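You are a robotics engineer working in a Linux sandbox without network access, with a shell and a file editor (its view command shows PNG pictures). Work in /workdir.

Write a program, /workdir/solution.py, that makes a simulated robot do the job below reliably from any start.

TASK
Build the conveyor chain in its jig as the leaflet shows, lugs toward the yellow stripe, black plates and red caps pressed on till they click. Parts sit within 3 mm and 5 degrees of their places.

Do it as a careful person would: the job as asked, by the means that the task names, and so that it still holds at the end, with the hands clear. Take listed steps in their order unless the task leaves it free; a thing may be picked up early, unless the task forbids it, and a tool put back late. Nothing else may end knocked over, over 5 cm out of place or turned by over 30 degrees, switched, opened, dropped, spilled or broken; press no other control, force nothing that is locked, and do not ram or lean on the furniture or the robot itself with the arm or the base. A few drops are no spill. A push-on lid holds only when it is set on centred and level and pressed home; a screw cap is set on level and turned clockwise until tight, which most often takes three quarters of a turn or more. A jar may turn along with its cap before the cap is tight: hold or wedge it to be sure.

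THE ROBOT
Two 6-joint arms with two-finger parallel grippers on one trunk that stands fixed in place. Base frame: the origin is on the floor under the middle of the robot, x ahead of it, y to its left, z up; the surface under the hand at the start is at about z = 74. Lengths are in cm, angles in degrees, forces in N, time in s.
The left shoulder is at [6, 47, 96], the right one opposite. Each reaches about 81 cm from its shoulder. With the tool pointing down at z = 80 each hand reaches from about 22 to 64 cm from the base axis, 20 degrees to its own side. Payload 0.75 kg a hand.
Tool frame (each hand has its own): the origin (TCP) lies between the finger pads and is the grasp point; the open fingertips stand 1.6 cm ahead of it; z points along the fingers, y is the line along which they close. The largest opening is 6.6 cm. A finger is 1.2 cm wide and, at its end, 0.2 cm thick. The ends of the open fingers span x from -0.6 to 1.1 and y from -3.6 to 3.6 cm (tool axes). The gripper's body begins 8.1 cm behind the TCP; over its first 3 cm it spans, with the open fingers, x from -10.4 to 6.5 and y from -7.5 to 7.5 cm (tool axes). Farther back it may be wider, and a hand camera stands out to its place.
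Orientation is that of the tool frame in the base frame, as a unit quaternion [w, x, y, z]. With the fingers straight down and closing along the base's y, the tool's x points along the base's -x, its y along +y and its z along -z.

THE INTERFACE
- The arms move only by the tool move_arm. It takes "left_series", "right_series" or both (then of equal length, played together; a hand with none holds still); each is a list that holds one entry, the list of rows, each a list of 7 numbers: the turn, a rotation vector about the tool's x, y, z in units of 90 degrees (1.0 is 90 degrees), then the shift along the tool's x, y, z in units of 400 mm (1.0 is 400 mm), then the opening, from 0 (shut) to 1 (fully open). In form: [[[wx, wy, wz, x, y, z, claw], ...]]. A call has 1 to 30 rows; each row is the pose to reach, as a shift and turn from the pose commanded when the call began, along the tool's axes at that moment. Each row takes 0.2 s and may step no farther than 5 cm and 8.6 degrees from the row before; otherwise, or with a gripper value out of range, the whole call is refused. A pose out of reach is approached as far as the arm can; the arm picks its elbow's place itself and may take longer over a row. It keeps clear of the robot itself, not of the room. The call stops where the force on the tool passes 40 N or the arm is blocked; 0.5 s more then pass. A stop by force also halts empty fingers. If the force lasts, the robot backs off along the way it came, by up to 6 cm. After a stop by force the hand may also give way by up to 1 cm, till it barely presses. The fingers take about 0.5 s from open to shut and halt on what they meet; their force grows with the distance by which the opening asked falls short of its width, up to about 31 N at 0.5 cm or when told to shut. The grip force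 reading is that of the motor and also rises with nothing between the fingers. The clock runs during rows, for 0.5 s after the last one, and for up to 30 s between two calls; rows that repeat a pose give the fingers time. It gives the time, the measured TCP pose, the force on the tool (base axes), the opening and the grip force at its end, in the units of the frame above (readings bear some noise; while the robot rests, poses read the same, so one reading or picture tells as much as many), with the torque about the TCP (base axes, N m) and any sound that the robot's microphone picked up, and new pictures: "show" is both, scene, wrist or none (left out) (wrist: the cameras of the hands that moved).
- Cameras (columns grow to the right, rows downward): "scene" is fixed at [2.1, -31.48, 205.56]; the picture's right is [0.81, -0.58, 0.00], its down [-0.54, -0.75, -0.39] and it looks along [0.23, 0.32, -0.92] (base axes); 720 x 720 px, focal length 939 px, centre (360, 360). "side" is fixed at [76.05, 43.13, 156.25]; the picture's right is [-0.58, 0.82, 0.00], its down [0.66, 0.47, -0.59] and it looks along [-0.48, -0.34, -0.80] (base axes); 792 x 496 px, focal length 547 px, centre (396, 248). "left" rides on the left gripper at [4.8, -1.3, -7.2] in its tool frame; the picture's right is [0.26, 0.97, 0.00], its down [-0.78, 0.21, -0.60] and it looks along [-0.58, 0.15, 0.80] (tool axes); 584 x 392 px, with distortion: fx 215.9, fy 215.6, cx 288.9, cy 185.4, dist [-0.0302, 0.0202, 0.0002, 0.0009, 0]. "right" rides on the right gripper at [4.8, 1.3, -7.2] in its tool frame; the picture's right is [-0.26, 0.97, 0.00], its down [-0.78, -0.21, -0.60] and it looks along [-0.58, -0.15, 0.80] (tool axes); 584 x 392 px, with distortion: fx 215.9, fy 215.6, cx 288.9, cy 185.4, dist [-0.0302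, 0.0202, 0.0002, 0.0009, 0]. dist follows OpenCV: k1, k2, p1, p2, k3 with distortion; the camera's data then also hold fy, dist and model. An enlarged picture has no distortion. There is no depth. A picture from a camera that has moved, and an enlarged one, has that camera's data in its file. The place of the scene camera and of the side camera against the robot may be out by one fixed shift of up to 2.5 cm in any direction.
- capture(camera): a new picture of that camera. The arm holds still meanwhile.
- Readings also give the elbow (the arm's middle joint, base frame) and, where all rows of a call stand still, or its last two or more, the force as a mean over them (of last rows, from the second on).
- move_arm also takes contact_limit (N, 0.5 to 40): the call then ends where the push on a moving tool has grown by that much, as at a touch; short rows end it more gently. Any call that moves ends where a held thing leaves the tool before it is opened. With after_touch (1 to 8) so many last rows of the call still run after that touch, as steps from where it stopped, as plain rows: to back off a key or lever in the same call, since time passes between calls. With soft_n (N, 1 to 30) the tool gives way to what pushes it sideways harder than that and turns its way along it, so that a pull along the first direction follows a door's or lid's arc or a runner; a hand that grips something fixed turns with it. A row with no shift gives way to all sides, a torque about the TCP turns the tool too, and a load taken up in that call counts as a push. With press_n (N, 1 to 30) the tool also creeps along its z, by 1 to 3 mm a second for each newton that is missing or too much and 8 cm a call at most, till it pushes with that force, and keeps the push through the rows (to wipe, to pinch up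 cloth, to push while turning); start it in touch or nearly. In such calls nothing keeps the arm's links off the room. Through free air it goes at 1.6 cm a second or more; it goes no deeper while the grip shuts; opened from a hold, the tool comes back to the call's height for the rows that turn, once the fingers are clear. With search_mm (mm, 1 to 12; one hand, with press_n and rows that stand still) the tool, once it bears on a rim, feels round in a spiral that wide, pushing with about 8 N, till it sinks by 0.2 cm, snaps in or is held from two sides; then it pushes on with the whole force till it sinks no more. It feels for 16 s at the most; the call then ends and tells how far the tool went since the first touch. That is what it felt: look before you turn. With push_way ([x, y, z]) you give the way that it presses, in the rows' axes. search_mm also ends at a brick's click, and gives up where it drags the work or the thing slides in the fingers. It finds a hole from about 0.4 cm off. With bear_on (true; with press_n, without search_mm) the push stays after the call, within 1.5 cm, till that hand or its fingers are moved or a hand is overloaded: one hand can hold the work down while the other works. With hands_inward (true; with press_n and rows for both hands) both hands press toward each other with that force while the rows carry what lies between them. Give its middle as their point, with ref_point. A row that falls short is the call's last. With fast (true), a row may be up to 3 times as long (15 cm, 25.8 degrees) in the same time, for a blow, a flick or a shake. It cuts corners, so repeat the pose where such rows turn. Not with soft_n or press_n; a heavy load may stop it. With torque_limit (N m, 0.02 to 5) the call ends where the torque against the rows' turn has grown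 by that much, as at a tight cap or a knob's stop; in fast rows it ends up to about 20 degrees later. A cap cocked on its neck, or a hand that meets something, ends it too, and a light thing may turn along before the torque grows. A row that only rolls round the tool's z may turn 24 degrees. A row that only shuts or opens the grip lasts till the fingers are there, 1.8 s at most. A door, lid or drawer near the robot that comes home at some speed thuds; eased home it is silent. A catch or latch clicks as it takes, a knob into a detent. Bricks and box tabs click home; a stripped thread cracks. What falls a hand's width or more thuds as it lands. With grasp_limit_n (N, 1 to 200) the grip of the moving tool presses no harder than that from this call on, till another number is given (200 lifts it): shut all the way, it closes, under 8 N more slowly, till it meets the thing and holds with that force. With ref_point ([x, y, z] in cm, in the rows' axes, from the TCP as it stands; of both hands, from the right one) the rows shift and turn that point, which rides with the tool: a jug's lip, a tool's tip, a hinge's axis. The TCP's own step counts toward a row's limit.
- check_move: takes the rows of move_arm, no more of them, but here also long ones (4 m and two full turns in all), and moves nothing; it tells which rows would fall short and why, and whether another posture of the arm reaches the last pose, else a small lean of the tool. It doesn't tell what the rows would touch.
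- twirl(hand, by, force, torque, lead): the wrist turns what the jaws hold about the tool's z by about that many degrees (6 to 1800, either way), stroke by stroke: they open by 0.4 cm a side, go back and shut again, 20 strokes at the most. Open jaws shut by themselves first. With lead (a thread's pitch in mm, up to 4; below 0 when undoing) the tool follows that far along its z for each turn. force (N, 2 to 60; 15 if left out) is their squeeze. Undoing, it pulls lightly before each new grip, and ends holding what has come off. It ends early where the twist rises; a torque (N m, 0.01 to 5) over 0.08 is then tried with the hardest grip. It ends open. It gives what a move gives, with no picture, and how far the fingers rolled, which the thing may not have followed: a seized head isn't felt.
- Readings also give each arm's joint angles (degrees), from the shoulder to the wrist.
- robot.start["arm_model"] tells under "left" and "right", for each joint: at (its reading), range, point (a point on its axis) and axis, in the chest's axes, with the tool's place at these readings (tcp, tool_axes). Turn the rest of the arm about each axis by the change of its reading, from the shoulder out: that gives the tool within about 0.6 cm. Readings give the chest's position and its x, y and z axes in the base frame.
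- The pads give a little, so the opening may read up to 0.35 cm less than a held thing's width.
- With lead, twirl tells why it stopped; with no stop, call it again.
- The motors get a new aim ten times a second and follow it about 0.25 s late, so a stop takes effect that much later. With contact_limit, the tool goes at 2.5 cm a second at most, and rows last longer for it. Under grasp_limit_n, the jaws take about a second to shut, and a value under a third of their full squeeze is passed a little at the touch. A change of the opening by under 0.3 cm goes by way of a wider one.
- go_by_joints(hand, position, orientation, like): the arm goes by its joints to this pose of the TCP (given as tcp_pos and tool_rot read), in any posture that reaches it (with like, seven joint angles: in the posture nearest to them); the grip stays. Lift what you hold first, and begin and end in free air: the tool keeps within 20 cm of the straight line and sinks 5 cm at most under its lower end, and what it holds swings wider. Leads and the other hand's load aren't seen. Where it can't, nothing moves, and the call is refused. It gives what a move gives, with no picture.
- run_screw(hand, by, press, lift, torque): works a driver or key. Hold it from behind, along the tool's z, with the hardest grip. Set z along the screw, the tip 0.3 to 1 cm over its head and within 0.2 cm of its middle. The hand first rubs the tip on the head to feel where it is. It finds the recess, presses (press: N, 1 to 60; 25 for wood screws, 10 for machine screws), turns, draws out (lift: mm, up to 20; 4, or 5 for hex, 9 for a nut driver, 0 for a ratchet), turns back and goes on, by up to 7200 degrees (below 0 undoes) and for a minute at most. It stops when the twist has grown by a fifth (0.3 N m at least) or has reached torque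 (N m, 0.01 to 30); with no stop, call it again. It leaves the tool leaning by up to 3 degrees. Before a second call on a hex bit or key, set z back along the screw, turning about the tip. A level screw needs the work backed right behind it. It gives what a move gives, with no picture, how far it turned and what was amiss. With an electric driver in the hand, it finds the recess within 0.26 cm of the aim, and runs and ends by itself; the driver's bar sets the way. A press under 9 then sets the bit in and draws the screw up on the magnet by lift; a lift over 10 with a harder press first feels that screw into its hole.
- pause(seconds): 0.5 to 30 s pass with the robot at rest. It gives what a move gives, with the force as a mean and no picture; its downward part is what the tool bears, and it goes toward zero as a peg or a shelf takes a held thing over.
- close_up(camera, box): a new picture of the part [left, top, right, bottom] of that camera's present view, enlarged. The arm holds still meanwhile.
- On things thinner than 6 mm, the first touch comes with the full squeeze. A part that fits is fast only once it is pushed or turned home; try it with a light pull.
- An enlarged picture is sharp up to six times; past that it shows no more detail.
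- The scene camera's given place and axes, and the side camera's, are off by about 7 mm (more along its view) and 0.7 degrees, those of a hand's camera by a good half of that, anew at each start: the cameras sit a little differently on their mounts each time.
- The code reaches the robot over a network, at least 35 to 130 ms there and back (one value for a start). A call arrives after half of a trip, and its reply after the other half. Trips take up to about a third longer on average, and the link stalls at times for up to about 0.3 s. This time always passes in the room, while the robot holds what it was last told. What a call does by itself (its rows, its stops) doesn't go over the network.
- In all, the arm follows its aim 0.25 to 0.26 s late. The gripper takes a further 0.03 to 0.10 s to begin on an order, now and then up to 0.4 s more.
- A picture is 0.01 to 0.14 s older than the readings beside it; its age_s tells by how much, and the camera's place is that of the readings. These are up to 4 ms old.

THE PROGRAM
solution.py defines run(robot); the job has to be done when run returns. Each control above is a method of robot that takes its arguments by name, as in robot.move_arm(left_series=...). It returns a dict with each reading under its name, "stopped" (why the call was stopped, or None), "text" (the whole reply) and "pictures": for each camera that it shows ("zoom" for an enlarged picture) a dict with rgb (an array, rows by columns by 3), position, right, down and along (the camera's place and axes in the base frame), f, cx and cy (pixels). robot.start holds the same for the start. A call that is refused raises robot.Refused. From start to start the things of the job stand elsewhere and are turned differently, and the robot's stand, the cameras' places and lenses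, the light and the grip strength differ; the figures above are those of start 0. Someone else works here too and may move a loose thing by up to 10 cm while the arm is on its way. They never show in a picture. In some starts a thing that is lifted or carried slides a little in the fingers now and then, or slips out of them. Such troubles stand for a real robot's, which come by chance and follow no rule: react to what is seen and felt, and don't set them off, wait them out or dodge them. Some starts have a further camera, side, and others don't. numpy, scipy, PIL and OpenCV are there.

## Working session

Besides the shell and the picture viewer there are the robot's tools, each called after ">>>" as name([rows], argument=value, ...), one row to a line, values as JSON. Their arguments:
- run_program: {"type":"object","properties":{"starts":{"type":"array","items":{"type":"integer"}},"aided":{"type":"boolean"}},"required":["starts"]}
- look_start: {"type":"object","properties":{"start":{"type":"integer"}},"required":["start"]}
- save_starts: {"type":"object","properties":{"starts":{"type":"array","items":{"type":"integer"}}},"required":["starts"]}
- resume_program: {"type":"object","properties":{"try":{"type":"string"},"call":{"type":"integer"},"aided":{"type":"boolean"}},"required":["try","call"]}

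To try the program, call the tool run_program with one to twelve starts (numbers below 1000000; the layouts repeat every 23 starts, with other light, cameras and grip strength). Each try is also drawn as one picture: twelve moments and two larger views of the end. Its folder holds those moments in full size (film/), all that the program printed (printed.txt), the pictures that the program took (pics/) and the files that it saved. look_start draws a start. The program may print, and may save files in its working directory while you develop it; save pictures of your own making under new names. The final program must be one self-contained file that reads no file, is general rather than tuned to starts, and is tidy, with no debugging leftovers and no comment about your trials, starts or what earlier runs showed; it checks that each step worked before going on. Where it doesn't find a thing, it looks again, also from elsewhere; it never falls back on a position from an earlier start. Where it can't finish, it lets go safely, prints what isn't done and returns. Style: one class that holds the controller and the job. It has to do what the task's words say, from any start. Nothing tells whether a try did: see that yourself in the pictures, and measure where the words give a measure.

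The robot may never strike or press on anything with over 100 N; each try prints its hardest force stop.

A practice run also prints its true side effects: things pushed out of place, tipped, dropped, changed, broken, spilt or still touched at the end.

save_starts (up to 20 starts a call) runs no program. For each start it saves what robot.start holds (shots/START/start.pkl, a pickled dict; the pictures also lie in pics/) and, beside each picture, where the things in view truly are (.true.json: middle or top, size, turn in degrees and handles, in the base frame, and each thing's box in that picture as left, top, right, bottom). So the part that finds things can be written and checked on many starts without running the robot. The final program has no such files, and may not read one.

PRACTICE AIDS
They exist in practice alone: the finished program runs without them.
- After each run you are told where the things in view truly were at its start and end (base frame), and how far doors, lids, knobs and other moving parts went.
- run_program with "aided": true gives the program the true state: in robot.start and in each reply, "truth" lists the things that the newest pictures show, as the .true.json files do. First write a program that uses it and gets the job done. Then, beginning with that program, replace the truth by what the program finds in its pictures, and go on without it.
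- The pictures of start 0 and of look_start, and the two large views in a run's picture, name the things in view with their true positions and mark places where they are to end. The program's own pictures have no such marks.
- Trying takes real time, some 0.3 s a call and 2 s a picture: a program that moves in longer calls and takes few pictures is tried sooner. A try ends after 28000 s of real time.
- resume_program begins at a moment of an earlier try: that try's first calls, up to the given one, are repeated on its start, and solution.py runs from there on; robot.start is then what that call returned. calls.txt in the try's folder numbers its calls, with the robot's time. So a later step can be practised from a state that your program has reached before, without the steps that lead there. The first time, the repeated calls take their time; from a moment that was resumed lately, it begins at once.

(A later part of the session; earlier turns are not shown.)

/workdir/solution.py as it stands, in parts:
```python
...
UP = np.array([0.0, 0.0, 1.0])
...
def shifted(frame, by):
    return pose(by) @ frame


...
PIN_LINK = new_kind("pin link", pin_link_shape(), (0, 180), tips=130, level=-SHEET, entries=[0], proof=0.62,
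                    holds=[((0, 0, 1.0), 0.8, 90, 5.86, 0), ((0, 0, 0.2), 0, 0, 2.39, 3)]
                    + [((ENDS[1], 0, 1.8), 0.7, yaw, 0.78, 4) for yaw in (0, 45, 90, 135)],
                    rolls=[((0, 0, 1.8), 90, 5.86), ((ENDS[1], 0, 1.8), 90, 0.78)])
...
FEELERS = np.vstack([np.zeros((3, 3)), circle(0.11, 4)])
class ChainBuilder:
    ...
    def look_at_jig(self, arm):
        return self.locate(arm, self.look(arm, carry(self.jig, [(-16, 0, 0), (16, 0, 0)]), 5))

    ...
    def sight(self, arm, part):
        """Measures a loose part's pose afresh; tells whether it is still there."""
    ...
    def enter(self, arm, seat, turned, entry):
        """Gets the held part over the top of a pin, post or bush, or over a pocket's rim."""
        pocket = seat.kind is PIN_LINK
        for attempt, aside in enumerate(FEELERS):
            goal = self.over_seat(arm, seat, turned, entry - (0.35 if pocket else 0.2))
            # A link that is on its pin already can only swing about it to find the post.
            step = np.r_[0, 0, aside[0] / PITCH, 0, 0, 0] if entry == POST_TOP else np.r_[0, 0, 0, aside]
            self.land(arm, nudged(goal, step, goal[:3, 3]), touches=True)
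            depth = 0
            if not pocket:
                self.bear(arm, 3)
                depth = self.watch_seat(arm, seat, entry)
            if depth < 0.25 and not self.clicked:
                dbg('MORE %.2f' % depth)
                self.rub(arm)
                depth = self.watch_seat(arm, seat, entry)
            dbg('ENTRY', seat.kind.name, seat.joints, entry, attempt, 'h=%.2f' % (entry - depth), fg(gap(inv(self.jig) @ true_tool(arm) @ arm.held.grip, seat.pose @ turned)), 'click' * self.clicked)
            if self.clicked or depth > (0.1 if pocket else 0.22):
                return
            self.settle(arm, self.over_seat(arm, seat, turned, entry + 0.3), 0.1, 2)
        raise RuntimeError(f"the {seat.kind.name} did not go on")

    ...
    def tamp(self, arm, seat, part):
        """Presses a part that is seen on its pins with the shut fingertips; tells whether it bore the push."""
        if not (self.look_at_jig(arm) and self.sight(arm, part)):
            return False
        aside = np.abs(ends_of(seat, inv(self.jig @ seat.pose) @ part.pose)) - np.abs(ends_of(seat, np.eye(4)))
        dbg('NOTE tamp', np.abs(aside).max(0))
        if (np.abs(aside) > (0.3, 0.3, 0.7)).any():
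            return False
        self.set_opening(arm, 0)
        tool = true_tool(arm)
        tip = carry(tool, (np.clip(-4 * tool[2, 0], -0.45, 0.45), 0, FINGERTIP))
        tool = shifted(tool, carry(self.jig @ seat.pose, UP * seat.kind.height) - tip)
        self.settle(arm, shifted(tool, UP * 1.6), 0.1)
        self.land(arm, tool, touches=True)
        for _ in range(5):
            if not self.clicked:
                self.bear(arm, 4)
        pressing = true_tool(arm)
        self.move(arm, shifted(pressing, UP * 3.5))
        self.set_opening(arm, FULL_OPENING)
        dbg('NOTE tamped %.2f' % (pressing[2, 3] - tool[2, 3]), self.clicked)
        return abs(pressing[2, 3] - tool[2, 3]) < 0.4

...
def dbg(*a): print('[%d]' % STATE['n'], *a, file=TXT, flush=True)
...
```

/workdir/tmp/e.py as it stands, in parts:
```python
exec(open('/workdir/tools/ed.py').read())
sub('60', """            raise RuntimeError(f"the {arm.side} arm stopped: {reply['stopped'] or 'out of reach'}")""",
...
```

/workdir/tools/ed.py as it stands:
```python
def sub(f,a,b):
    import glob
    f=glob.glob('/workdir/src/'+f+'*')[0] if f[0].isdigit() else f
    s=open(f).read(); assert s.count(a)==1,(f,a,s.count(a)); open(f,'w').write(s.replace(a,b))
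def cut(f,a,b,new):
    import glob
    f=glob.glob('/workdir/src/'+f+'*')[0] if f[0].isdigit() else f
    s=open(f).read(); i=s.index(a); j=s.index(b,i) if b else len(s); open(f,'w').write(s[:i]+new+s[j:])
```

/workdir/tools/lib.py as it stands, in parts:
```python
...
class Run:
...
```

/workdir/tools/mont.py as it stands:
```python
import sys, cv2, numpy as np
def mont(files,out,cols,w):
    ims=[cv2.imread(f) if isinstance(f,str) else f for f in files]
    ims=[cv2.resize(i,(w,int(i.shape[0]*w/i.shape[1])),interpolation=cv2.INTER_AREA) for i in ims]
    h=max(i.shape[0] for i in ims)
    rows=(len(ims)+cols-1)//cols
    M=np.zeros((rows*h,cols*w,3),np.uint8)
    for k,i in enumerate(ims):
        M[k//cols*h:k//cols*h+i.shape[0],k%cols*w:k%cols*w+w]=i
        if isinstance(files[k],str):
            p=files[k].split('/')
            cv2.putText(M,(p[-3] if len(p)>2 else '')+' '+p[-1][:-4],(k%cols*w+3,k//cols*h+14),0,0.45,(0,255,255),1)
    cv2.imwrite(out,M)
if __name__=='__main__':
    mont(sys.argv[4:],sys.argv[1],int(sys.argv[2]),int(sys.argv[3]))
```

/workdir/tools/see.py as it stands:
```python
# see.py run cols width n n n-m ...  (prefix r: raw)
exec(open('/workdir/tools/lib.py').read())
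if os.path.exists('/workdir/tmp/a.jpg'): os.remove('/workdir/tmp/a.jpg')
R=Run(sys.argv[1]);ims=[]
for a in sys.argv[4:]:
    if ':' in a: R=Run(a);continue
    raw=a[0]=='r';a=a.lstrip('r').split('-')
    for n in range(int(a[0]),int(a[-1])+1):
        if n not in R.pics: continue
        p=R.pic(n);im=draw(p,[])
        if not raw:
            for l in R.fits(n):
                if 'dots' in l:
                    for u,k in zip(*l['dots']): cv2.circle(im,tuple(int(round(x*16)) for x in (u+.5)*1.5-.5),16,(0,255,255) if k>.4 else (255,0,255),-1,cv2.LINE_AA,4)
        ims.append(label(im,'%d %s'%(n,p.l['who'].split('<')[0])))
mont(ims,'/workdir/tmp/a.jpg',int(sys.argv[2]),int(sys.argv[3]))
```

>>> run_program(starts=[175,177,180,179,163,174,200,185], aided=true)

```text
start 175: the program ran to its end; ended at 1200 s after 799 calls; force stops 0; side effects: none; picture: runs/036_start175/film.png
truly, at the start (base frame, cm): pin link middle [38.2, 20.7, 76.1], turned 38.0 degrees; lug plate middle [44.5, -20.5, 75.4], turned -62.0 degrees; pin link middle [59.8, 6.6, 76.1], turned -125.0 degrees; lug plate middle [55.0, -23.3, 76.4], turned -103.0 degrees; bush link middle [38.6, 42.2, 75.2], turned -104.0 degrees; bush link middle [38.5, 30.7, 75.2], turned -103.0 degrees; bush link middle [30.4, 35.3, 75.2], turned -62.0 degrees; white chain roller middle [30.2, 3.7, 74.8], turned -25.0 degrees; white chain roller middle [29.7, 23.3, 74.8], turned 11.0 degrees; white chain roller middle [32.6, -14.5, 74.8], turned 160.0 degrees; white chain roller middle [59.6, -10.1, 74.8], turned 82.0 degrees; white chain roller middle [37.2, 0.2, 74.8], turned 58.0 degrees; white chain roller middle [30.1, -28.7, 74.8], turned -129.0 degrees; red pin cap middle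 [60.3, -1.5, 74.6], turned 41.0 degrees; red pin cap middle [40.0, -5.2, 74.6], turned 65.0 degrees; red pin cap middle [51.8, -13.6, 74.6], turned 114.0 degrees
truly, at the end (base frame, cm): pin link middle [47.2, 9.7, 77.7], turned -90.0 degrees; lug plate middle [47.7, -0.4, 79.4], turned -90.0 degrees; pin link middle [47.2, -0.4, 77.7], turned -90.0 degrees; lug plate middle [47.7, 9.7, 79.4], turned -90.0 degrees; bush link middle [47.2, 14.8, 77.2], turned 89.0 degrees; bush link middle [47.2, 4.7, 77.2], turned 90.0 degrees; bush link middle [47.2, -5.5, 77.2], turned 90.0 degrees; white chain roller middle [47.1, 12.3, 77.2], turned -51.0 degrees; white chain roller middle [47.2, 17.4, 77.2], turned -115.0 degrees; white chain roller middle [47.2, 2.1, 77.2], turned 75.0 degrees; white chain roller middle [47.2, -8.0, 77.2], turned 83.0 degrees; white chain roller middle [47.2, 7.2, 77.2], turned 71.0 degrees; white chain roller middle [47.1, -3.0, 77.2], turned 85.0 degrees; red pin cap middle [47.2, -3.0, 79.5], turned 52.0 degrees; red pin cap middle [47.2, 12.3, 79.5], turned 112.0 degrees; red pin cap middle [47.2, 7.2, 79.5], turned 91.0 degrees
gain 1
Recovering: the fingers did not get down to the lug plate.
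built 20 calls 799 sim 1200 real 1696 cpu 177

start 177: the program ran to its end; ended at 1122 s after 817 calls; force stops 0; side effects: none; picture: runs/036_start177/film.png
truly, at the start (base frame, cm): pin link middle [27.7, 5.6, 76.1], turned -32.0 degrees; lug plate middle [43.6, -18.5, 75.4], turned -5.0 degrees; pin link middle [50.8, 20.6, 76.1], turned 84.0 degrees; lug plate middle [54.8, -16.0, 76.4], turned -83.0 degrees; bush link middle [32.3, 52.1, 75.2], turned -82.0 degrees; bush link middle [24.9, 24.1, 75.2], turned -117.0 degrees; bush link middle [30.8, 36.4, 75.2], turned -88.0 degrees; white chain roller middle [34.7, 15.4, 74.8], turned 141.0 degrees; white chain roller middle [35.9, -17.6, 74.8], turned -29.0 degrees; white chain roller middle [48.6, 4.6, 74.8], turned -91.0 degrees; white chain roller middle [31.9, 27.4, 74.8], turned 140.0 degrees; white chain roller middle [43.9, -31.1, 74.8], turned 71.0 degrees; white chain roller middle [33.9, -32.7, 74.8], turned 0.0 degrees; red pin cap middle [30.9, -7.3, 74.6], turned 140.0 degrees; red pin cap middle [30.7, -1.3, 74.6], turned -96.0 degrees; red pin cap middle [48.6, 13.4, 74.6], turned -10.0 degrees
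truly, at the end (base frame, cm): pin link middle [42.2, 4.6, 77.7], turned 90.0 degrees; lug plate middle [42.7, 14.7, 79.4], turned -90.0 degrees; pin link middle [42.2, 14.8, 77.7], turned -90.0 degrees; lug plate middle [42.7, 4.6, 79.4], turned -90.0 degrees; bush link middle [42.2, 19.8, 77.2], turned -90.0 degrees; bush link middle [42.2, -0.5, 77.2], turned 90.0 degrees; bush link middle [42.2, 9.7, 77.2], turned 90.0 degrees; white chain roller middle [42.2, 17.3, 77.2], turned -7.0 degrees; white chain roller middle [42.1, 7.1, 77.2], turned -119.0 degrees; white chain roller middle [42.1, 12.2, 77.2], turned -60.0 degrees; white chain roller middle [42.2, 22.4, 77.2], turned -129.0 degrees; white chain roller middle [42.2, 2.0, 77.2], turned -158.0 degrees; white chain roller middle [42.2, -3.0, 77.2], turned -132.0 degrees; red pin cap middle [42.2, 7.1, 79.5], turned -165.0 degrees; red pin cap middle [42.2, 12.2, 79.5], turned -90.0 degrees; red pin cap middle [42.2, 17.3, 79.5], turned -98.0 degrees
gain 1.6929133858267718
Recovering: the fingers did not get down to the black plate.
Recovering: the fingers did not get down to the black plate.
built 20 calls 817 sim 1122 real 1646 cpu 195

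start 180: the program ran to its end; ended at 1170 s after 831 calls; force stops 0; side effects: none; picture: runs/036_start180/film.png
truly, at the start (base frame, cm): pin link middle [29.7, 25.8, 76.1], turned -126.0 degrees; lug plate middle [54.3, -24.2, 76.4], turned -89.0 degrees; pin link middle [33.8, -1.7, 76.1], turned 120.0 degrees; lug plate middle [61.8, -24.1, 76.4], turned -92.0 degrees; bush link middle [37.0, 41.7, 75.2], turned -94.0 degrees; bush link middle [37.0, 24.0, 75.2], turned -97.0 degrees; bush link middle [28.2, 35.3, 75.2], turned -86.0 degrees; white chain roller middle [42.3, -19.2, 74.8], turned 88.0 degrees; white chain roller middle [57.4, 10.8, 74.8], turned 105.0 degrees; white chain roller middle [27.0, -9.1, 74.8], turned -58.0 degrees; white chain roller middle [55.6, -6.4, 74.8], turned 67.0 degrees; white chain roller middle [34.7, 11.4, 74.8], turned 171.0 degrees; white chain roller middle [39.1, -31.1, 74.8], turned 46.0 degrees; red pin cap middle [29.0, 8.1, 74.6], turned -153.0 degrees; red pin cap middle [28.1, 1.3, 74.6], turned 86.0 degrees; red pin cap middle [35.8, -22.0, 74.6], turned 82.0 degrees
truly, at the end (base frame, cm): pin link middle [47.2, 9.7, 77.7], turned 90.0 degrees; lug plate middle [47.7, 9.7, 79.4], turned -90.0 degrees; pin link middle [47.2, -0.4, 77.7], turned 90.0 degrees; lug plate middle [47.7, -0.4, 79.4], turned -90.0 degrees; bush link middle [47.2, 14.8, 77.2], turned 90.0 degrees; bush link middle [47.2, -5.5, 77.2], turned 90.0 degrees; bush link middle [47.2, 4.6, 77.2], turned 90.0 degrees; white chain roller middle [47.1, 2.1, 77.2], turned 179.0 degrees; white chain roller middle [47.2, 12.3, 77.2], turned 79.0 degrees; white chain roller middle [47.2, 7.2, 77.2], turned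 -30.0 degrees; white chain roller middle [47.2, -8.0, 77.2], turned 34.0 degrees; white chain roller middle [47.2, 17.4, 77.2], turned 37.0 degrees; white chain roller middle [47.2, -2.9, 77.2], turned -43.0 degrees; red pin cap middle [47.2, 12.3, 79.5], turned 10.0 degrees; red pin cap middle [47.2, 7.2, 79.5], turned -178.0 degrees; red pin cap middle [47.2, 2.1, 79.5], turned 169.0 degrees
gain 1.2647058823529411
built 20 calls 831 sim 1170 real 1592 cpu 150

start 179: the program ran to its end; ended at 1453 s after 1120 calls; force stops 0; side effects: none; picture: runs/036_start179/film.png
truly, at the start (base frame, cm): pin link middle [53.7, 16.8, 76.1], turned -67.0 degrees; lug plate middle [59.7, -21.2, 75.0], turned 82.0 degrees; pin link middle [54.5, 7.0, 76.1], turned 107.0 degrees; lug plate middle [36.3, -16.0, 75.2], turned -94.0 degrees; bush link middle [27.5, 50.1, 75.2], turned -115.0 degrees; bush link middle [25.7, 28.7, 75.2], turned -106.0 degrees; bush link middle [24.8, 39.9, 75.2], turned -59.0 degrees; white chain roller middle [28.5, 17.2, 74.8], turned 37.0 degrees; white chain roller middle [38.1, -29.1, 74.8], turned 134.0 degrees; white chain roller middle [28.0, -15.8, 74.8], turned 5.0 degrees; white chain roller middle [52.7, 26.3, 74.8], turned 92.0 degrees; white chain roller middle [35.1, 22.0, 74.8], turned -13.0 degrees; white chain roller middle [34.6, 11.8, 74.8], turned -83.0 degrees; red pin cap middle [24.4, 6.3, 74.6], turned 83.0 degrees; red pin cap middle [52.8, -8.9, 74.6], turned -63.0 degrees; red pin cap middle [48.4, -8.1, 74.6], turned -48.0 degrees
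truly, at the end (base frame, cm): pin link middle [42.2, 14.7, 77.7], turned -90.0 degrees; lug plate middle [42.7, 14.7, 79.4], turned -90.0 degrees; pin link middle [42.2, 4.6, 77.7], turned -90.0 degrees; lug plate middle [42.7, 4.6, 79.4], turned -90.0 degrees; bush link middle [42.2, 19.8, 77.2], turned -90.0 degrees; bush link middle [42.2, -0.5, 77.2], turned 90.0 degrees; bush link middle [42.2, 9.6, 77.2], turned 90.0 degrees; white chain roller middle [42.2, 12.2, 77.2], turned -93.0 degrees; white chain roller middle [42.2, -3.0, 77.2], turned 22.0 degrees; white chain roller middle [42.2, 2.0, 77.2], turned -108.0 degrees; white chain roller middle [42.2, 22.3, 77.2], turned -138.0 degrees; white chain roller middle [42.2, 17.3, 77.2], turned -145.0 degrees; white chain roller middle [42.2, 7.1, 77.2], turned -95.0 degrees; red pin cap middle [42.2, 17.3, 79.5], turned 131.0 degrees; red pin cap middle [42.2, 7.1, 79.5], turned -56.0 degrees; red pin cap middle [42.2, 2.0, 79.5], turned 41.0 degrees
gain 1.72
Recovering: the pin link was lost from sight.
Recovering: the lug plate was not made out in the fingers.
built 20 calls 1120 sim 1453 real 2148 cpu 209

start 163: the program ran to its end; ended at 1373 s after 1230 calls; force stops 1, the hardest at 46 N; side effects: none; picture: runs/036_start163/film.png
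truly, at the start (base frame, cm): pin link middle [54.3, 5.6, 76.1], turned -150.0 degrees; lug plate middle [46.2, -18.5, 75.4], turned 32.0 degrees; pin link middle [34.6, 13.9, 76.1], turned -75.0 degrees; lug plate middle [30.4, -9.3, 75.0], turned 2.0 degrees; bush link middle [36.1, 49.2, 75.2], turned -91.0 degrees; bush link middle [35.4, 39.5, 75.2], turned -122.0 degrees; bush link middle [28.2, 46.8, 75.2], turned -67.0 degrees; white chain roller middle [35.8, 1.1, 74.8], turned 161.0 degrees; white chain roller middle [26.1, 13.8, 74.8], turned -144.0 degrees; white chain roller middle [32.9, -25.6, 74.8], turned 37.0 degrees; white chain roller middle [23.8, 26.1, 74.8], turned -81.0 degrees; white chain roller middle [26.1, 19.4, 74.8], turned 144.0 degrees; white chain roller middle [62.0, -23.4, 74.8], turned 86.0 degrees; red pin cap middle [40.5, -30.3, 74.6], turned 157.0 degrees; red pin cap middle [26.0, -0.3, 74.6], turned -45.0 degrees; red pin cap middle [50.4, 0.1, 74.6], turned -152.0 degrees
truly, at the end (base frame, cm): pin link middle [42.2, 4.6, 77.7], turned -90.0 degrees; lug plate middle [42.7, 4.6, 79.4], turned -90.0 degrees; pin link middle [42.2, 14.8, 77.7], turned 90.0 degrees; lug plate middle [42.7, 14.7, 79.4], turned -90.0 degrees; bush link middle [42.2, 19.8, 77.2], turned -90.0 degrees; bush link middle [42.2, -0.5, 77.2], turned 90.0 degrees; bush link middle [42.2, 9.7, 77.2], turned 90.0 degrees; white chain roller middle [42.2, 7.1, 77.2], turned 171.0 degrees; white chain roller middle [42.2, 17.3, 77.2], turned -74.0 degrees; white chain roller middle [42.2, 2.1, 77.2], turned -134.0 degrees; white chain roller middle [42.2, 22.4, 77.2], turned -31.0 degrees; white chain roller middle [42.2, 12.2, 77.2], turned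 -62.0 degrees; white chain roller middle [42.2, -3.1, 77.2], turned 116.0 degrees; red pin cap middle [42.2, 2.0, 79.5], turned -14.0 degrees; red pin cap middle [42.2, 17.3, 79.5], turned -1.0 degrees; red pin cap middle [42.2, 12.2, 79.5], turned -74.0 degrees
gain 1.4429530201342282
Recovering: stopped in row 5 (left hand): the force on the tool passed its limit at 46 N (the readings are from after the stop); the commanded pose is now the measured one.
built 20 calls 1230 sim 1372 real 2191 cpu 299

start 174: the program ran to its end; ended at 1107 s after 794 calls; force stops 0; side effects: none; picture: runs/036_start174/film.png
truly, at the start (base frame, cm): pin link middle [59.9, 21.5, 76.1], turned -172.0 degrees; lug plate middle [48.1, -25.1, 76.4], turned -84.0 degrees; pin link middle [35.3, -15.3, 76.1], turned 103.0 degrees; lug plate middle [55.6, -24.4, 76.4], turned -87.0 degrees; bush link middle [36.4, 40.4, 75.2], turned -97.0 degrees; bush link middle [41.8, 22.4, 75.2], turned -130.0 degrees; bush link middle [31.5, 33.9, 75.2], turned -82.0 degrees; white chain roller middle [28.0, -6.1, 74.8], turned 149.0 degrees; white chain roller middle [58.2, -6.1, 74.8], turned -126.0 degrees; white chain roller middle [35.6, 2.2, 74.8], turned 107.0 degrees; white chain roller middle [64.0, -10.8, 74.8], turned 167.0 degrees; white chain roller middle [32.1, 11.1, 74.8], turned -104.0 degrees; white chain roller middle [53.9, 11.6, 74.8], turned 108.0 degrees; red pin cap middle [33.1, -24.9, 74.6], turned 89.0 degrees; red pin cap middle [53.6, -11.8, 74.6], turned -79.0 degrees; red pin cap middle [55.5, 5.5, 74.6], turned -98.0 degrees
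truly, at the end (base frame, cm): pin link middle [47.2, 9.7, 77.7], turned -90.0 degrees; lug plate middle [47.7, 9.7, 79.4], turned -90.0 degrees; pin link middle [47.2, -0.4, 77.7], turned -90.0 degrees; lug plate middle [47.7, -0.4, 79.4], turned -90.0 degrees; bush link middle [47.2, 14.8, 77.2], turned 90.0 degrees; bush link middle [47.2, -5.5, 77.2], turned 90.0 degrees; bush link middle [47.2, 4.6, 77.2], turned 90.0 degrees; white chain roller middle [47.2, 2.1, 77.2], turned -162.0 degrees; white chain roller middle [47.2, -3.0, 77.2], turned -136.0 degrees; white chain roller middle [47.1, 12.3, 77.2], turned 116.0 degrees; white chain roller middle [47.2, -8.0, 77.2], turned -123.0 degrees; white chain roller middle [47.2, 17.3, 77.2], turned 85.0 degrees; white chain roller middle [47.2, 7.1, 77.2], turned 95.0 degrees; red pin cap middle [47.2, 2.1, 79.5], turned -56.0 degrees; red pin cap middle [47.2, 7.2, 79.5], turned -110.0 degrees; red pin cap middle [47.2, 12.3, 79.5], turned -169.0 degrees
gain 1.1878453038674033
built 20 calls 794 sim 1107 real 1553 cpu 146

start 200: the program ran to its end; ended at 1309 s after 1256 calls; force stops 0; side effects: none; picture: runs/036_start200/film.png
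truly, at the start (base frame, cm): pin link middle [27.7, 5.6, 76.1], turned -32.0 degrees; lug plate middle [43.6, -18.5, 75.4], turned -5.0 degrees; pin link middle [50.8, 20.6, 76.1], turned 84.0 degrees; lug plate middle [54.7, -16.0, 76.4], turned -83.0 degrees; bush link middle [32.3, 52.1, 75.2], turned -82.0 degrees; bush link middle [24.9, 24.1, 75.2], turned -117.0 degrees; bush link middle [30.8, 36.4, 75.2], turned -88.0 degrees; white chain roller middle [34.7, 15.4, 74.8], turned 141.0 degrees; white chain roller middle [35.8, -17.7, 74.8], turned -29.0 degrees; white chain roller middle [48.6, 4.6, 74.8], turned -91.0 degrees; white chain roller middle [31.9, 27.4, 74.8], turned 140.0 degrees; white chain roller middle [43.9, -31.1, 74.8], turned 70.0 degrees; white chain roller middle [33.9, -32.7, 74.8], turned 0.0 degrees; red pin cap middle [30.9, -7.3, 74.6], turned 140.0 degrees; red pin cap middle [30.7, -1.3, 74.6], turned -96.0 degrees; red pin cap middle [48.6, 13.4, 74.6], turned -10.0 degrees
truly, at the end (base frame, cm): pin link middle [42.2, 4.6, 77.7], turned 90.0 degrees; lug plate middle [43.6, -18.5, 75.4], turned -5.0 degrees; pin link middle [42.2, 14.7, 77.7], turned 90.0 degrees; lug plate middle [42.7, 14.8, 79.4], turned -90.0 degrees; bush link middle [42.2, 19.8, 77.2], turned -90.0 degrees; bush link middle [42.2, -0.5, 77.2], turned 90.0 degrees; bush link middle [42.2, 9.7, 77.2], turned 90.0 degrees; white chain roller middle [42.1, 17.3, 77.2], turned 27.0 degrees; white chain roller middle [42.2, 7.1, 77.2], turned 66.0 degrees; white chain roller middle [42.1, 12.2, 77.2], turned -62.0 degrees; white chain roller middle [42.2, 22.4, 77.2], turned -129.0 degrees; white chain roller middle [42.2, 2.0, 77.2], turned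 -158.0 degrees; white chain roller middle [42.2, -3.0, 77.2], turned -128.0 degrees; red pin cap middle [30.9, -7.3, 74.6], turned 140.0 degrees; red pin cap middle [30.7, -1.3, 74.6], turned -96.0 degrees; red pin cap middle [48.6, 13.4, 74.6], turned -10.0 degrees
gain 1.5693430656934306
Recovering: the pin link was lost from sight.
Recovering: the black plate has slid in the fingers.
Recovering: stopped in row 7 (left hand): the held thing left the tool; the commanded pose is now the measured one.
Not done. Still to be fitted: 1 x lug plate, 4 x cap
built 15 calls 1256 sim 1309 real 2003 cpu 341

start 185: the program ran to its end; ended at 1485 s after 966 calls; force stops 1, the hardest at 40 N; side effects: none; picture: runs/036_start185/film.png
truly, at the start (base frame, cm): pin link middle [54.2, 48.1, 76.1], turned 52.0 degrees; lug plate middle [56.7, -36.7, 75.0], turned -166.0 degrees; pin link middle [53.7, -7.2, 76.1], turned -32.0 degrees; lug plate middle [38.7, -13.7, 75.0], turned 146.0 degrees; bush link middle [44.4, 47.1, 75.2], turned -72.0 degrees; bush link middle [35.9, 25.3, 75.2], turned -114.0 degrees; bush link middle [36.4, 40.8, 75.2], turned -76.0 degrees; white chain roller middle [58.4, 0.6, 74.8], turned 180.0 degrees; white chain roller middle [45.6, 26.4, 74.8], turned -147.0 degrees; white chain roller middle [28.1, 15.2, 74.8], turned 102.0 degrees; white chain roller middle [37.7, -1.6, 74.8], turned 29.0 degrees; white chain roller middle [56.9, 18.4, 74.8], turned 141.0 degrees; white chain roller middle [56.3, 12.2, 74.8], turned -169.0 degrees; red pin cap middle [51.9, -15.6, 74.6], turned 143.0 degrees; red pin cap middle [47.4, -33.6, 74.6], turned -42.0 degrees; red pin cap middle [35.0, 11.2, 74.6], turned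 5.0 degrees
truly, at the end (base frame, cm): pin link middle [47.2, 9.7, 77.7], turned 90.0 degrees; lug plate middle [47.7, -0.4, 79.4], turned -90.0 degrees; pin link middle [47.2, -0.4, 77.7], turned -90.0 degrees; lug plate middle [47.7, 9.7, 79.4], turned -90.0 degrees; bush link middle [47.2, 14.8, 77.2], turned 89.0 degrees; bush link middle [47.2, -5.5, 77.2], turned -90.0 degrees; bush link middle [47.2, 4.6, 77.2], turned 90.0 degrees; white chain roller middle [47.2, -8.0, 77.2], turned -158.0 degrees; white chain roller middle [47.2, 17.4, 77.2], turned -155.0 degrees; white chain roller middle [47.2, 12.3, 77.2], turned -107.0 degrees; white chain roller middle [47.2, -3.0, 77.2], turned 40.0 degrees; white chain roller middle [47.1, 7.2, 77.2], turned 113.0 degrees; white chain roller middle [47.1, 2.1, 77.2], turned -177.0 degrees; red pin cap middle [47.2, 7.2, 79.5], turned 115.0 degrees; red pin cap middle [47.2, -3.0, 79.5], turned 110.0 degrees; red pin cap middle [47.2, 12.3, 79.5], turned 29.0 degrees
gain 1.423841059602649
Recovering: stopped in row 1 (left hand): the force on the tool passed its limit at 40 N (the readings are from after the stop); the commanded pose is now the measured one.
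Recovering: the roller was not made out in the fingers.
Recovering: the cap was not made out in the fingers.
built 20 calls 966 sim 1485 real 2079 cpu 197
```

```bash
cd /workdir; rm -rf keep/src036; cp -r src keep/src036; W=600 ./sq 036; for s in 036:163 036:185 034:168; do n=$(grep -m1 "TROUBLE stopped" runs/$(echo $s | sed 's/:/_start/')/log.txt | tr -d '[' | cut -d']' -f1); echo $s; W=150 ./lg $s $((n-2)) $((n)) 'fit|try|REPLY|TROUBLE'; done; python3 - <<'E'
exec(open('/workdir/tools/lib.py').read())
for s in ('036:163','036:179','036:200'):
    R=Run(s); print(s,Counter(l['who'].split('<')[0] for l in R.pics.values()))
E
```

```text
start163: [2363142] | R4 r418 seat0.49 {819 found (40.57 19.81 76.14 y-84.0 t78.4)} | L3 l819>(430) !824:stopped in row 5 (left hand): forc! l826>(669) r1065 ok {1191 tamp [0.06 0.02 0.03]} {1198 tamped 0.19 True} 
start174: [2363242] 
start175: [2363242] | R4 r407 seat0.47 | L1 r573>(6) !582:fingers did not get down to L! r589>(6) r591>(6) l608 ok | C4 r752>(12) r770 ok
start177: [2363242] | R3 r383 seat0.54 | R4 r416 seat0.51 | K2 l512 l515 ok | K4 l547(14) !555:fingers did not get down to K! l564(15) !572:fingers did not get down to K! l580(13) ok | L3 r660 r664 ok 
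start179: [2363242] | P3 l131 !136:P was lost from sight! ok l141 {150 found (57.70 -2.31 74.08 y-76.2 t0.0)} r150>(13) l170 ok | L3 r681 !696:L was not made out in fingers! l704 ok {812 tamp [0.17 0.4  0.13]} l812 r835 ok {1052 found (40.17 12.63 79.59 y-27.1 t90.8)} 
start180: [2363242] | K4 l568>(12) r587 ok 
start185: [2363242] | P3 r119>(13) r140 ok | B4 l253(6) !265:stopped in row 1 (left hand): forc! l268(9) ok | R2 l384 !417:R was not made out in fingers! ok | R5 l505>(10) r525 ok | K4 l644>(14) r662 ok {829 tamp [0.31 0.38 0.44]} l829 {837 found (46.71 11.92 79.08 y129.9 t0.2)} l837 !862:C was not made out in fingers! ok {871 tamp [0.01 0.04 0.14]} {877 tamped 0.24 True} 
start200: [1363142] | P1 l133 !137:P was lost from sight! l139 {147 found (53.14 11.05 73.99 y82.8 t0.5)} l147 ok | K4 l847>(17) l861(12) l863(16) !873:K has slid in fingers! l886 !900:stopped in row 7 (left hand): held! {910 found (30.50 18.00 73.98 y41.5 t2.6)} l910 ok {1253 found (40.98 17.40 77.96 y-93.6 t101.0)} | L3 l1253>(9)
036:163
[822] l land<settle<reach_down 7 (42.60 18.24 81.80 y8.0 t28.8) lag [-0.5 1.3 1. -0.8 -2. -1.6] F [-2.9, 4.5, 22.7] w 6.28
[822] miss <0.3 -0.4 0.8 | -0.48 -0.56 -1.37> elbow 36
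[823] l land<settle<reach_down 6 (42.64 18.12 81.73 y8.3 t28.7) lag [-0.8 2.1 1.3 -1.4 -2.7 -2.2] F [-7.0, 8.3, 32.0] w 6.13
[823] miss <-0.0 0.2 0.5 | -0.52 -0.44 -1.30> elbow 36
[824] l land<settle<reach_down 6 (42.61 18.09 81.85 y8.3 t29.0) lag [-1.1 2.9 2. -2.4 -4.2 -3. ] F [-0.9, 1.2, 3.6] w 6.22
036:185
[263] l land<settle<reach_down 7 (34.64 23.59 78.40 y68.7 t32.0) lag [-0. -0. 0.9 -0.3 -0.7 0.2] F [0.2, -0.5, 1.2] w 3.97
[263] miss <-0.0 -0.1 -0.2 | -0.03 0.00 0.05> elbow 94
[264] l land<reach_down<pick 10 (34.78 23.53 75.68 y69.1 t32.3) lag [ 0.1 0.3 1.1 -0.6 -1.2 0.6] F [-0.6, -0.7, 13.4] w 3.91
[264] miss <-0.1 0.5 -0.2 | -0.17 0.06 -0.30> elbow 93
[265] l set_opening<pick<advance 1 (34.84 23.49 75.69 y68.7 t32.2) lag [ 0.1 0.4 1. -0.8 -0.9 0.3] F [-0.6, -0.6, 0.6] w 2.36
034:168
[518] l land<settle<reach_down 7 (39.45 35.94 76.80 y-108.7 t4.2) lag [ 0.3 0.3 0.5 1.1 -0.1 -0.7] F [1.5, -0.7, 3.1] w 3.99
[518] miss <0.4 0.1 -0.2 | -0.03 0.06 0.12> elbow 108
[519] l land<reach_down<pick 9 (39.61 36.01 75.67 y-109.2 t4.3) lag [ 0.2 0.9 0.7 1. -1. -1.2] F [-3.4, 1.1, 18.5] w 4.07
[519] miss <0.0 0.0 0.4 | -0.14 -0.03 -0.37> elbow 107
[520] l set_opening<pick<advance 1 (39.16 36.18 75.64 y-108.8 t4.0) lag [ 0.2 1.2 0.1 1. -1.3 -0.8] F [-1.1, -0.4, 2.9] w 2.31
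036:163 Counter({'identify': 371, 'look_at_seat': 131, 'scan': 61, 'sight': 43, 'look_at_jig': 29, 'look_at_held': 20, 'examine': 10, 'find_fingers': 4, 'find_jig': 2, 'hunt': 2, 'find_leaflet': 1})
036:179 Counter({'look_at_seat': 148, 'identify': 136, 'sight': 55, 'scan': 37, 'look_at_jig': 32, 'look_at_held': 29, 'examine': 14, 'find_fingers': 4, 'hunt': 3, 'find_jig': 2, 'find_leaflet': 1})
036:200 Counter({'identify': 504, 'look_at_seat': 95, 'scan': 62, 'sight': 43, 'look_at_jig': 23, 'look_at_held': 20, 'examine': 10, 'find_fingers': 4, 'hunt': 3, 'find_jig': 2, 'find_leaflet': 1})
```

```bash
cd /workdir; W=140 ./lg 036:185 795 880 'fit|try|miss|^.{5,7}[lr] ' ; echo; W=140 ./lg 036:179 778 862 'fit|try|miss|^.{5,7}[lr] '; grep -E "PLAN cap" runs/036_start179/log.txt | tail -3 | cut -c1-100;  python3 tools/see.py 036:185 4 400 818-832 036:179 803-815
```

```text
[814] MORE 0.10
[816] ENTRY cap [1] 3.7 0 h=3.03 <-21.5 -12.8 7.8 | 0.15 -0.26 0.23> 
[818] PUSH 5 h=2.97 
[820] PUSH 9 h=2.87 
[822] PUSH 12 h=2.82 
[827] SEATED cap [1] 0.68 111.0 
[829] NOTE tamp [0.31 0.38 0.44]
[829] PLAN cap [1] left cost 1.2 (46.34 11.63 79.24 y-155.3 t34.6) tool (46.85 12.16 81.01 y-152.9 t19.2) w 1.5 3.1 True (46.70 11.95 78.80 
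[837] support 41 41
[837] NOTE found (46.71 11.92 79.08 y129.9 t0.2)
[837] PLAN cap [1] left cost 0.6 (46.71 11.92 79.08 y129.9 t0.0) tool (46.58 12.07 80.93 y-50.1 t8.0) w 1.5 3.1 True (46.70 11.95 78.80 y-87
[860] MORE 0.22
[862] TROUBLE the cap was not made out in the fingers
[869] SEATED cap [1] 0.81 112.0 
[871] NOTE tamp [0.01 0.04 0.14]
[875] REPLY None {'heard': 'snap'}
[877] NOTE tamped 0.24 True
[877] PLAN cap [2] right cost 3.0 (52.29 -15.79 74.00 y-0.0 t0.0) tool (52.14 -16.64 75.82 y80.0 t32.0) w 1.5 3.1 True (46.90 6.87 78.80 y-8

[791] MORE 0.00
[793] ENTRY cap [2] 3.7 0 h=3.69 <-1.7 -0.8 0.1 | -0.28 0.34 0.89> 
[797] MORE 0.03
[799] ENTRY cap [2] 3.7 1 h=2.88 <-24.0 -7.6 0.6 | 0.18 -0.39 0.08> 
[801] PUSH 5 h=2.82 
[803] PUSH 9 h=2.80 
[805] PUSH 12 h=2.78 
[810] SEATED cap [2] 0.72 111.0 
[812] NOTE tamp [0.17 0.4 0.13]
[812] PLAN cap [2] left cost 0.7 (41.01 11.05 78.93 y-172.3 t25.3) tool (41.59 11.26 80.69 y-171.8 t17.4) w 1.5 3.1 True (41.42 11.21 78.80 
[835] PLAN cap [2] right cost 3.4 (46.86 -9.37 74.00 y0.0 t0.0) tool (46.71 -10.22 75.82 y-100.0 t32.0) w 1.5 3.1 True (41.42 11.21 78.80 y-
[858] MORE -0.21
[859] REPLY None {'heard': 'snap'}
[860] ENTRY cap [2] 3.7 0 h=3.78 <0.1 2.1 0.1 | -0.45 0.07 0.98> click
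[862] PUSH 5 h=3.71 click
[867] PLAN cap [3] right cost 2.2 (51.19 -10.33 74.00 y0.0 t0.0) tool (50.71 -10.73 75.87 y40.0 t24.
[1052] PLAN cap [4] left cost 4.1 (40.17 12.63 79.59 y-27.1 t90.8) tool (40.73 14.09 80.39 y-130.5 t
[1072] PLAN cap [4] left cost 0.8 (32.33 29.67 74.01 y-100.0 t1.0) tool (32.50 29.57 75.87 y-40.1 t7
```

View /workdir/tmp/a.jpg

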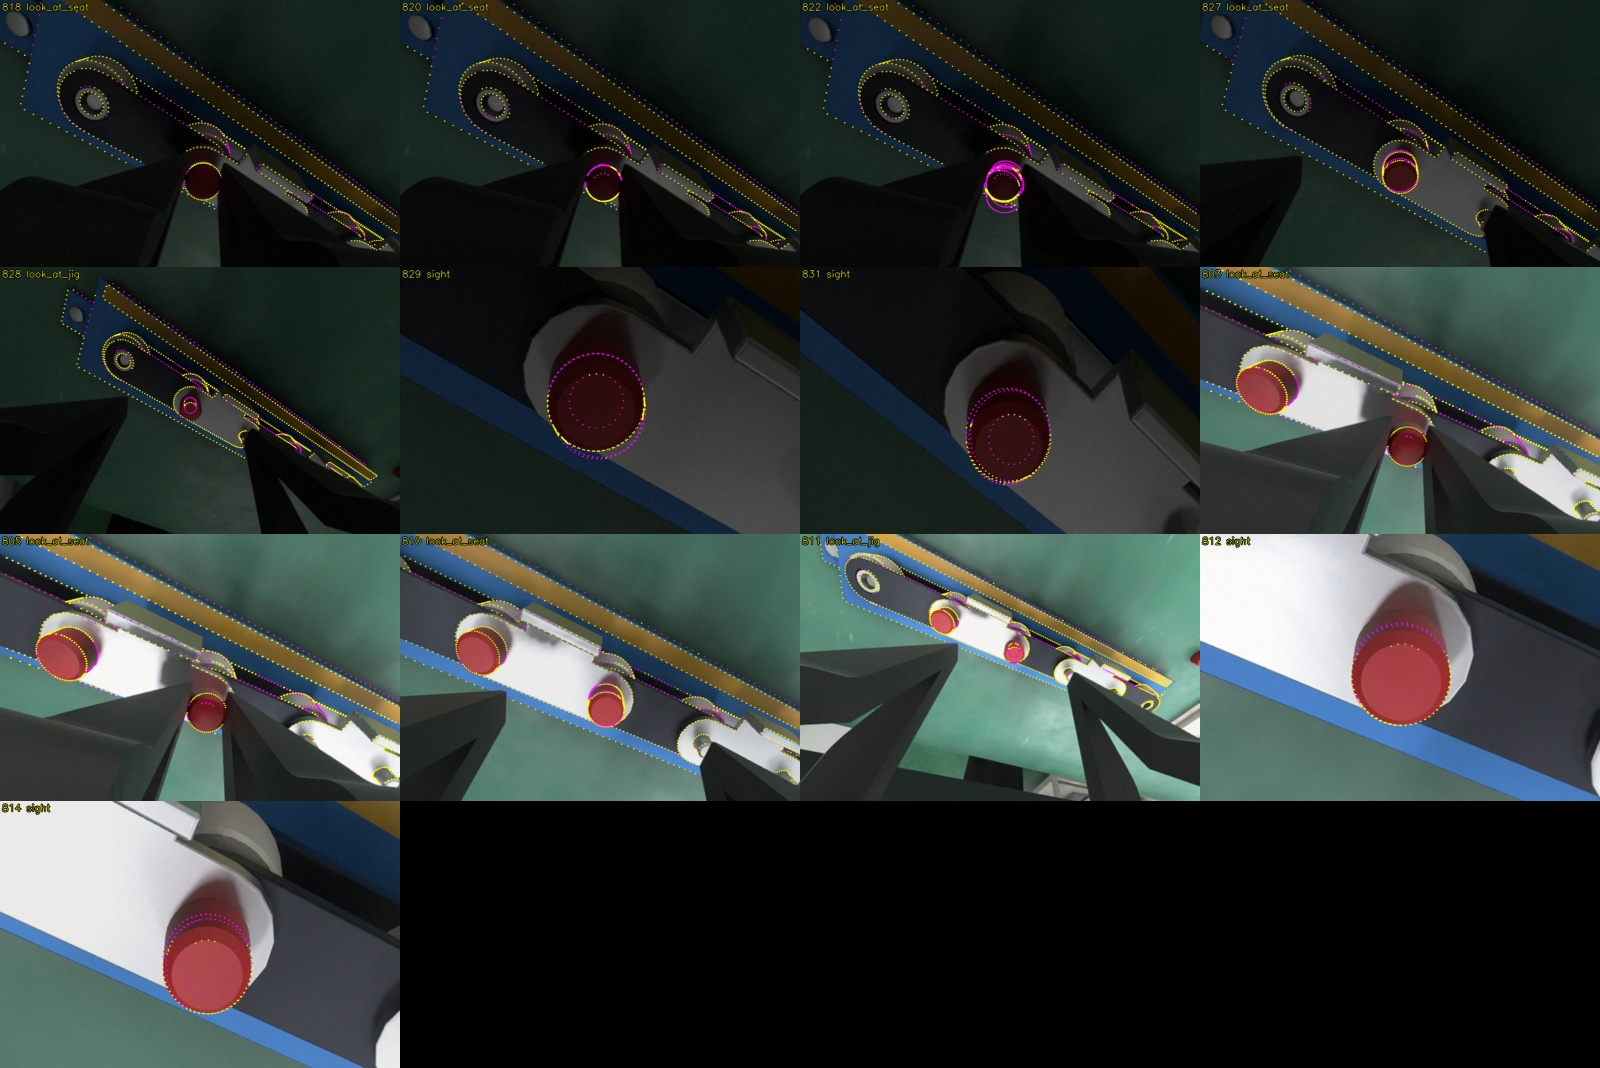

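```bash
cd /workdir; python3 - <<'E'
exec(open('/workdir/tools/ed.py').read())
sub('75',"""        if not (self.look_at_jig(arm) and self.sight(arm, part)):
""","""        part.pose = shifted(self.jig @ seat.pose, UP * 0.2)
        if not (self.look_at_jig(arm) and self.sight(arm, part)):
""")
sub('75',"for attempt, aside in enumerate(FEELERS):","for aside in FEELERS:")
sub('75',"entry, attempt, 'h=","entry, STATE.__setitem__('att', STATE.get('att', -1) + 1) or STATE['att'], 'h=")
sub('75',"""        pocket = seat.kind is PIN_LINK
""","""        pocket = seat.kind is PIN_LINK
        dbg('  ', STATE.pop('att', 0))
""")
E
cat > mkfinal <<'E'
#!/bin/sh
cd /workdir; cat src/*.py | grep -v -E '^\s*dbg\(' > solution.py
python3 - <<'P'
import ast,re,builtins
s=open('/workdir/solution.py').read(); t=ast.parse(s)
print('lines',s.count('\n'),'long',[i+1 for i,l in enumerate(s.split('\n')) if len(l)>120],'dbg',len(re.findall(r'\b(dbg|fmt|fg|STATE)\b',s)))
names=set(re.findall(r'[A-Za-z_]\w*',s))
defs=[n.name for n in ast.walk(t) if isinstance(n,(ast.FunctionDef,ast.ClassDef))]+[x.id for n in t.body if isinstance(n,ast.Assign) for x in ast.walk(n.targets[0]) if isinstance(x,ast.Name)]+[a.asname or a.name for n in t.body if isinstance(n,(ast.Import,ast.ImportFrom)) for a in n.names]
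print('unused',[d for d in defs if len(re.findall(r'\b'+d+r'\b',s))<2])
stored={n.id for n in ast.walk(t) if isinstance(n,ast.Name) and isinstance(n.ctx,ast.Store)}|{n.arg for n in ast.walk(t) if isinstance(n,ast.arg)}|set(defs)|set(dir(builtins))
print('undefined',{n.id for n in ast.walk(t) if isinstance(n,ast.Name)}-stored)
for f in ast.walk(t):
    if isinstance(f,ast.FunctionDef):
        st={n.id for n in ast.walk(f) if isinstance(n,ast.Name) and isinstance(n.ctx,ast.Store)}|{a.arg for a in f.args.args}
        ld={n.id for n in ast.walk(f) if isinstance(n,ast.Name) and isinstance(n.ctx,ast.Load)}
        if st-ld-{'_'}: print('unused local',f.name,st-ld-{'_'})
P
E
chmod +x mkfinal; ./mkfinal; ./mk
```

```text
lines 1743 long [] dbg 0
unused ['run', '__init__', 'KINDS']
undefined {'trouble'}
unused local led {'self'}
unused local in_hand {'self'}
unused local strain {'self'}
unused local watch_held {'self'}
unused local check_grip {'self'}
```

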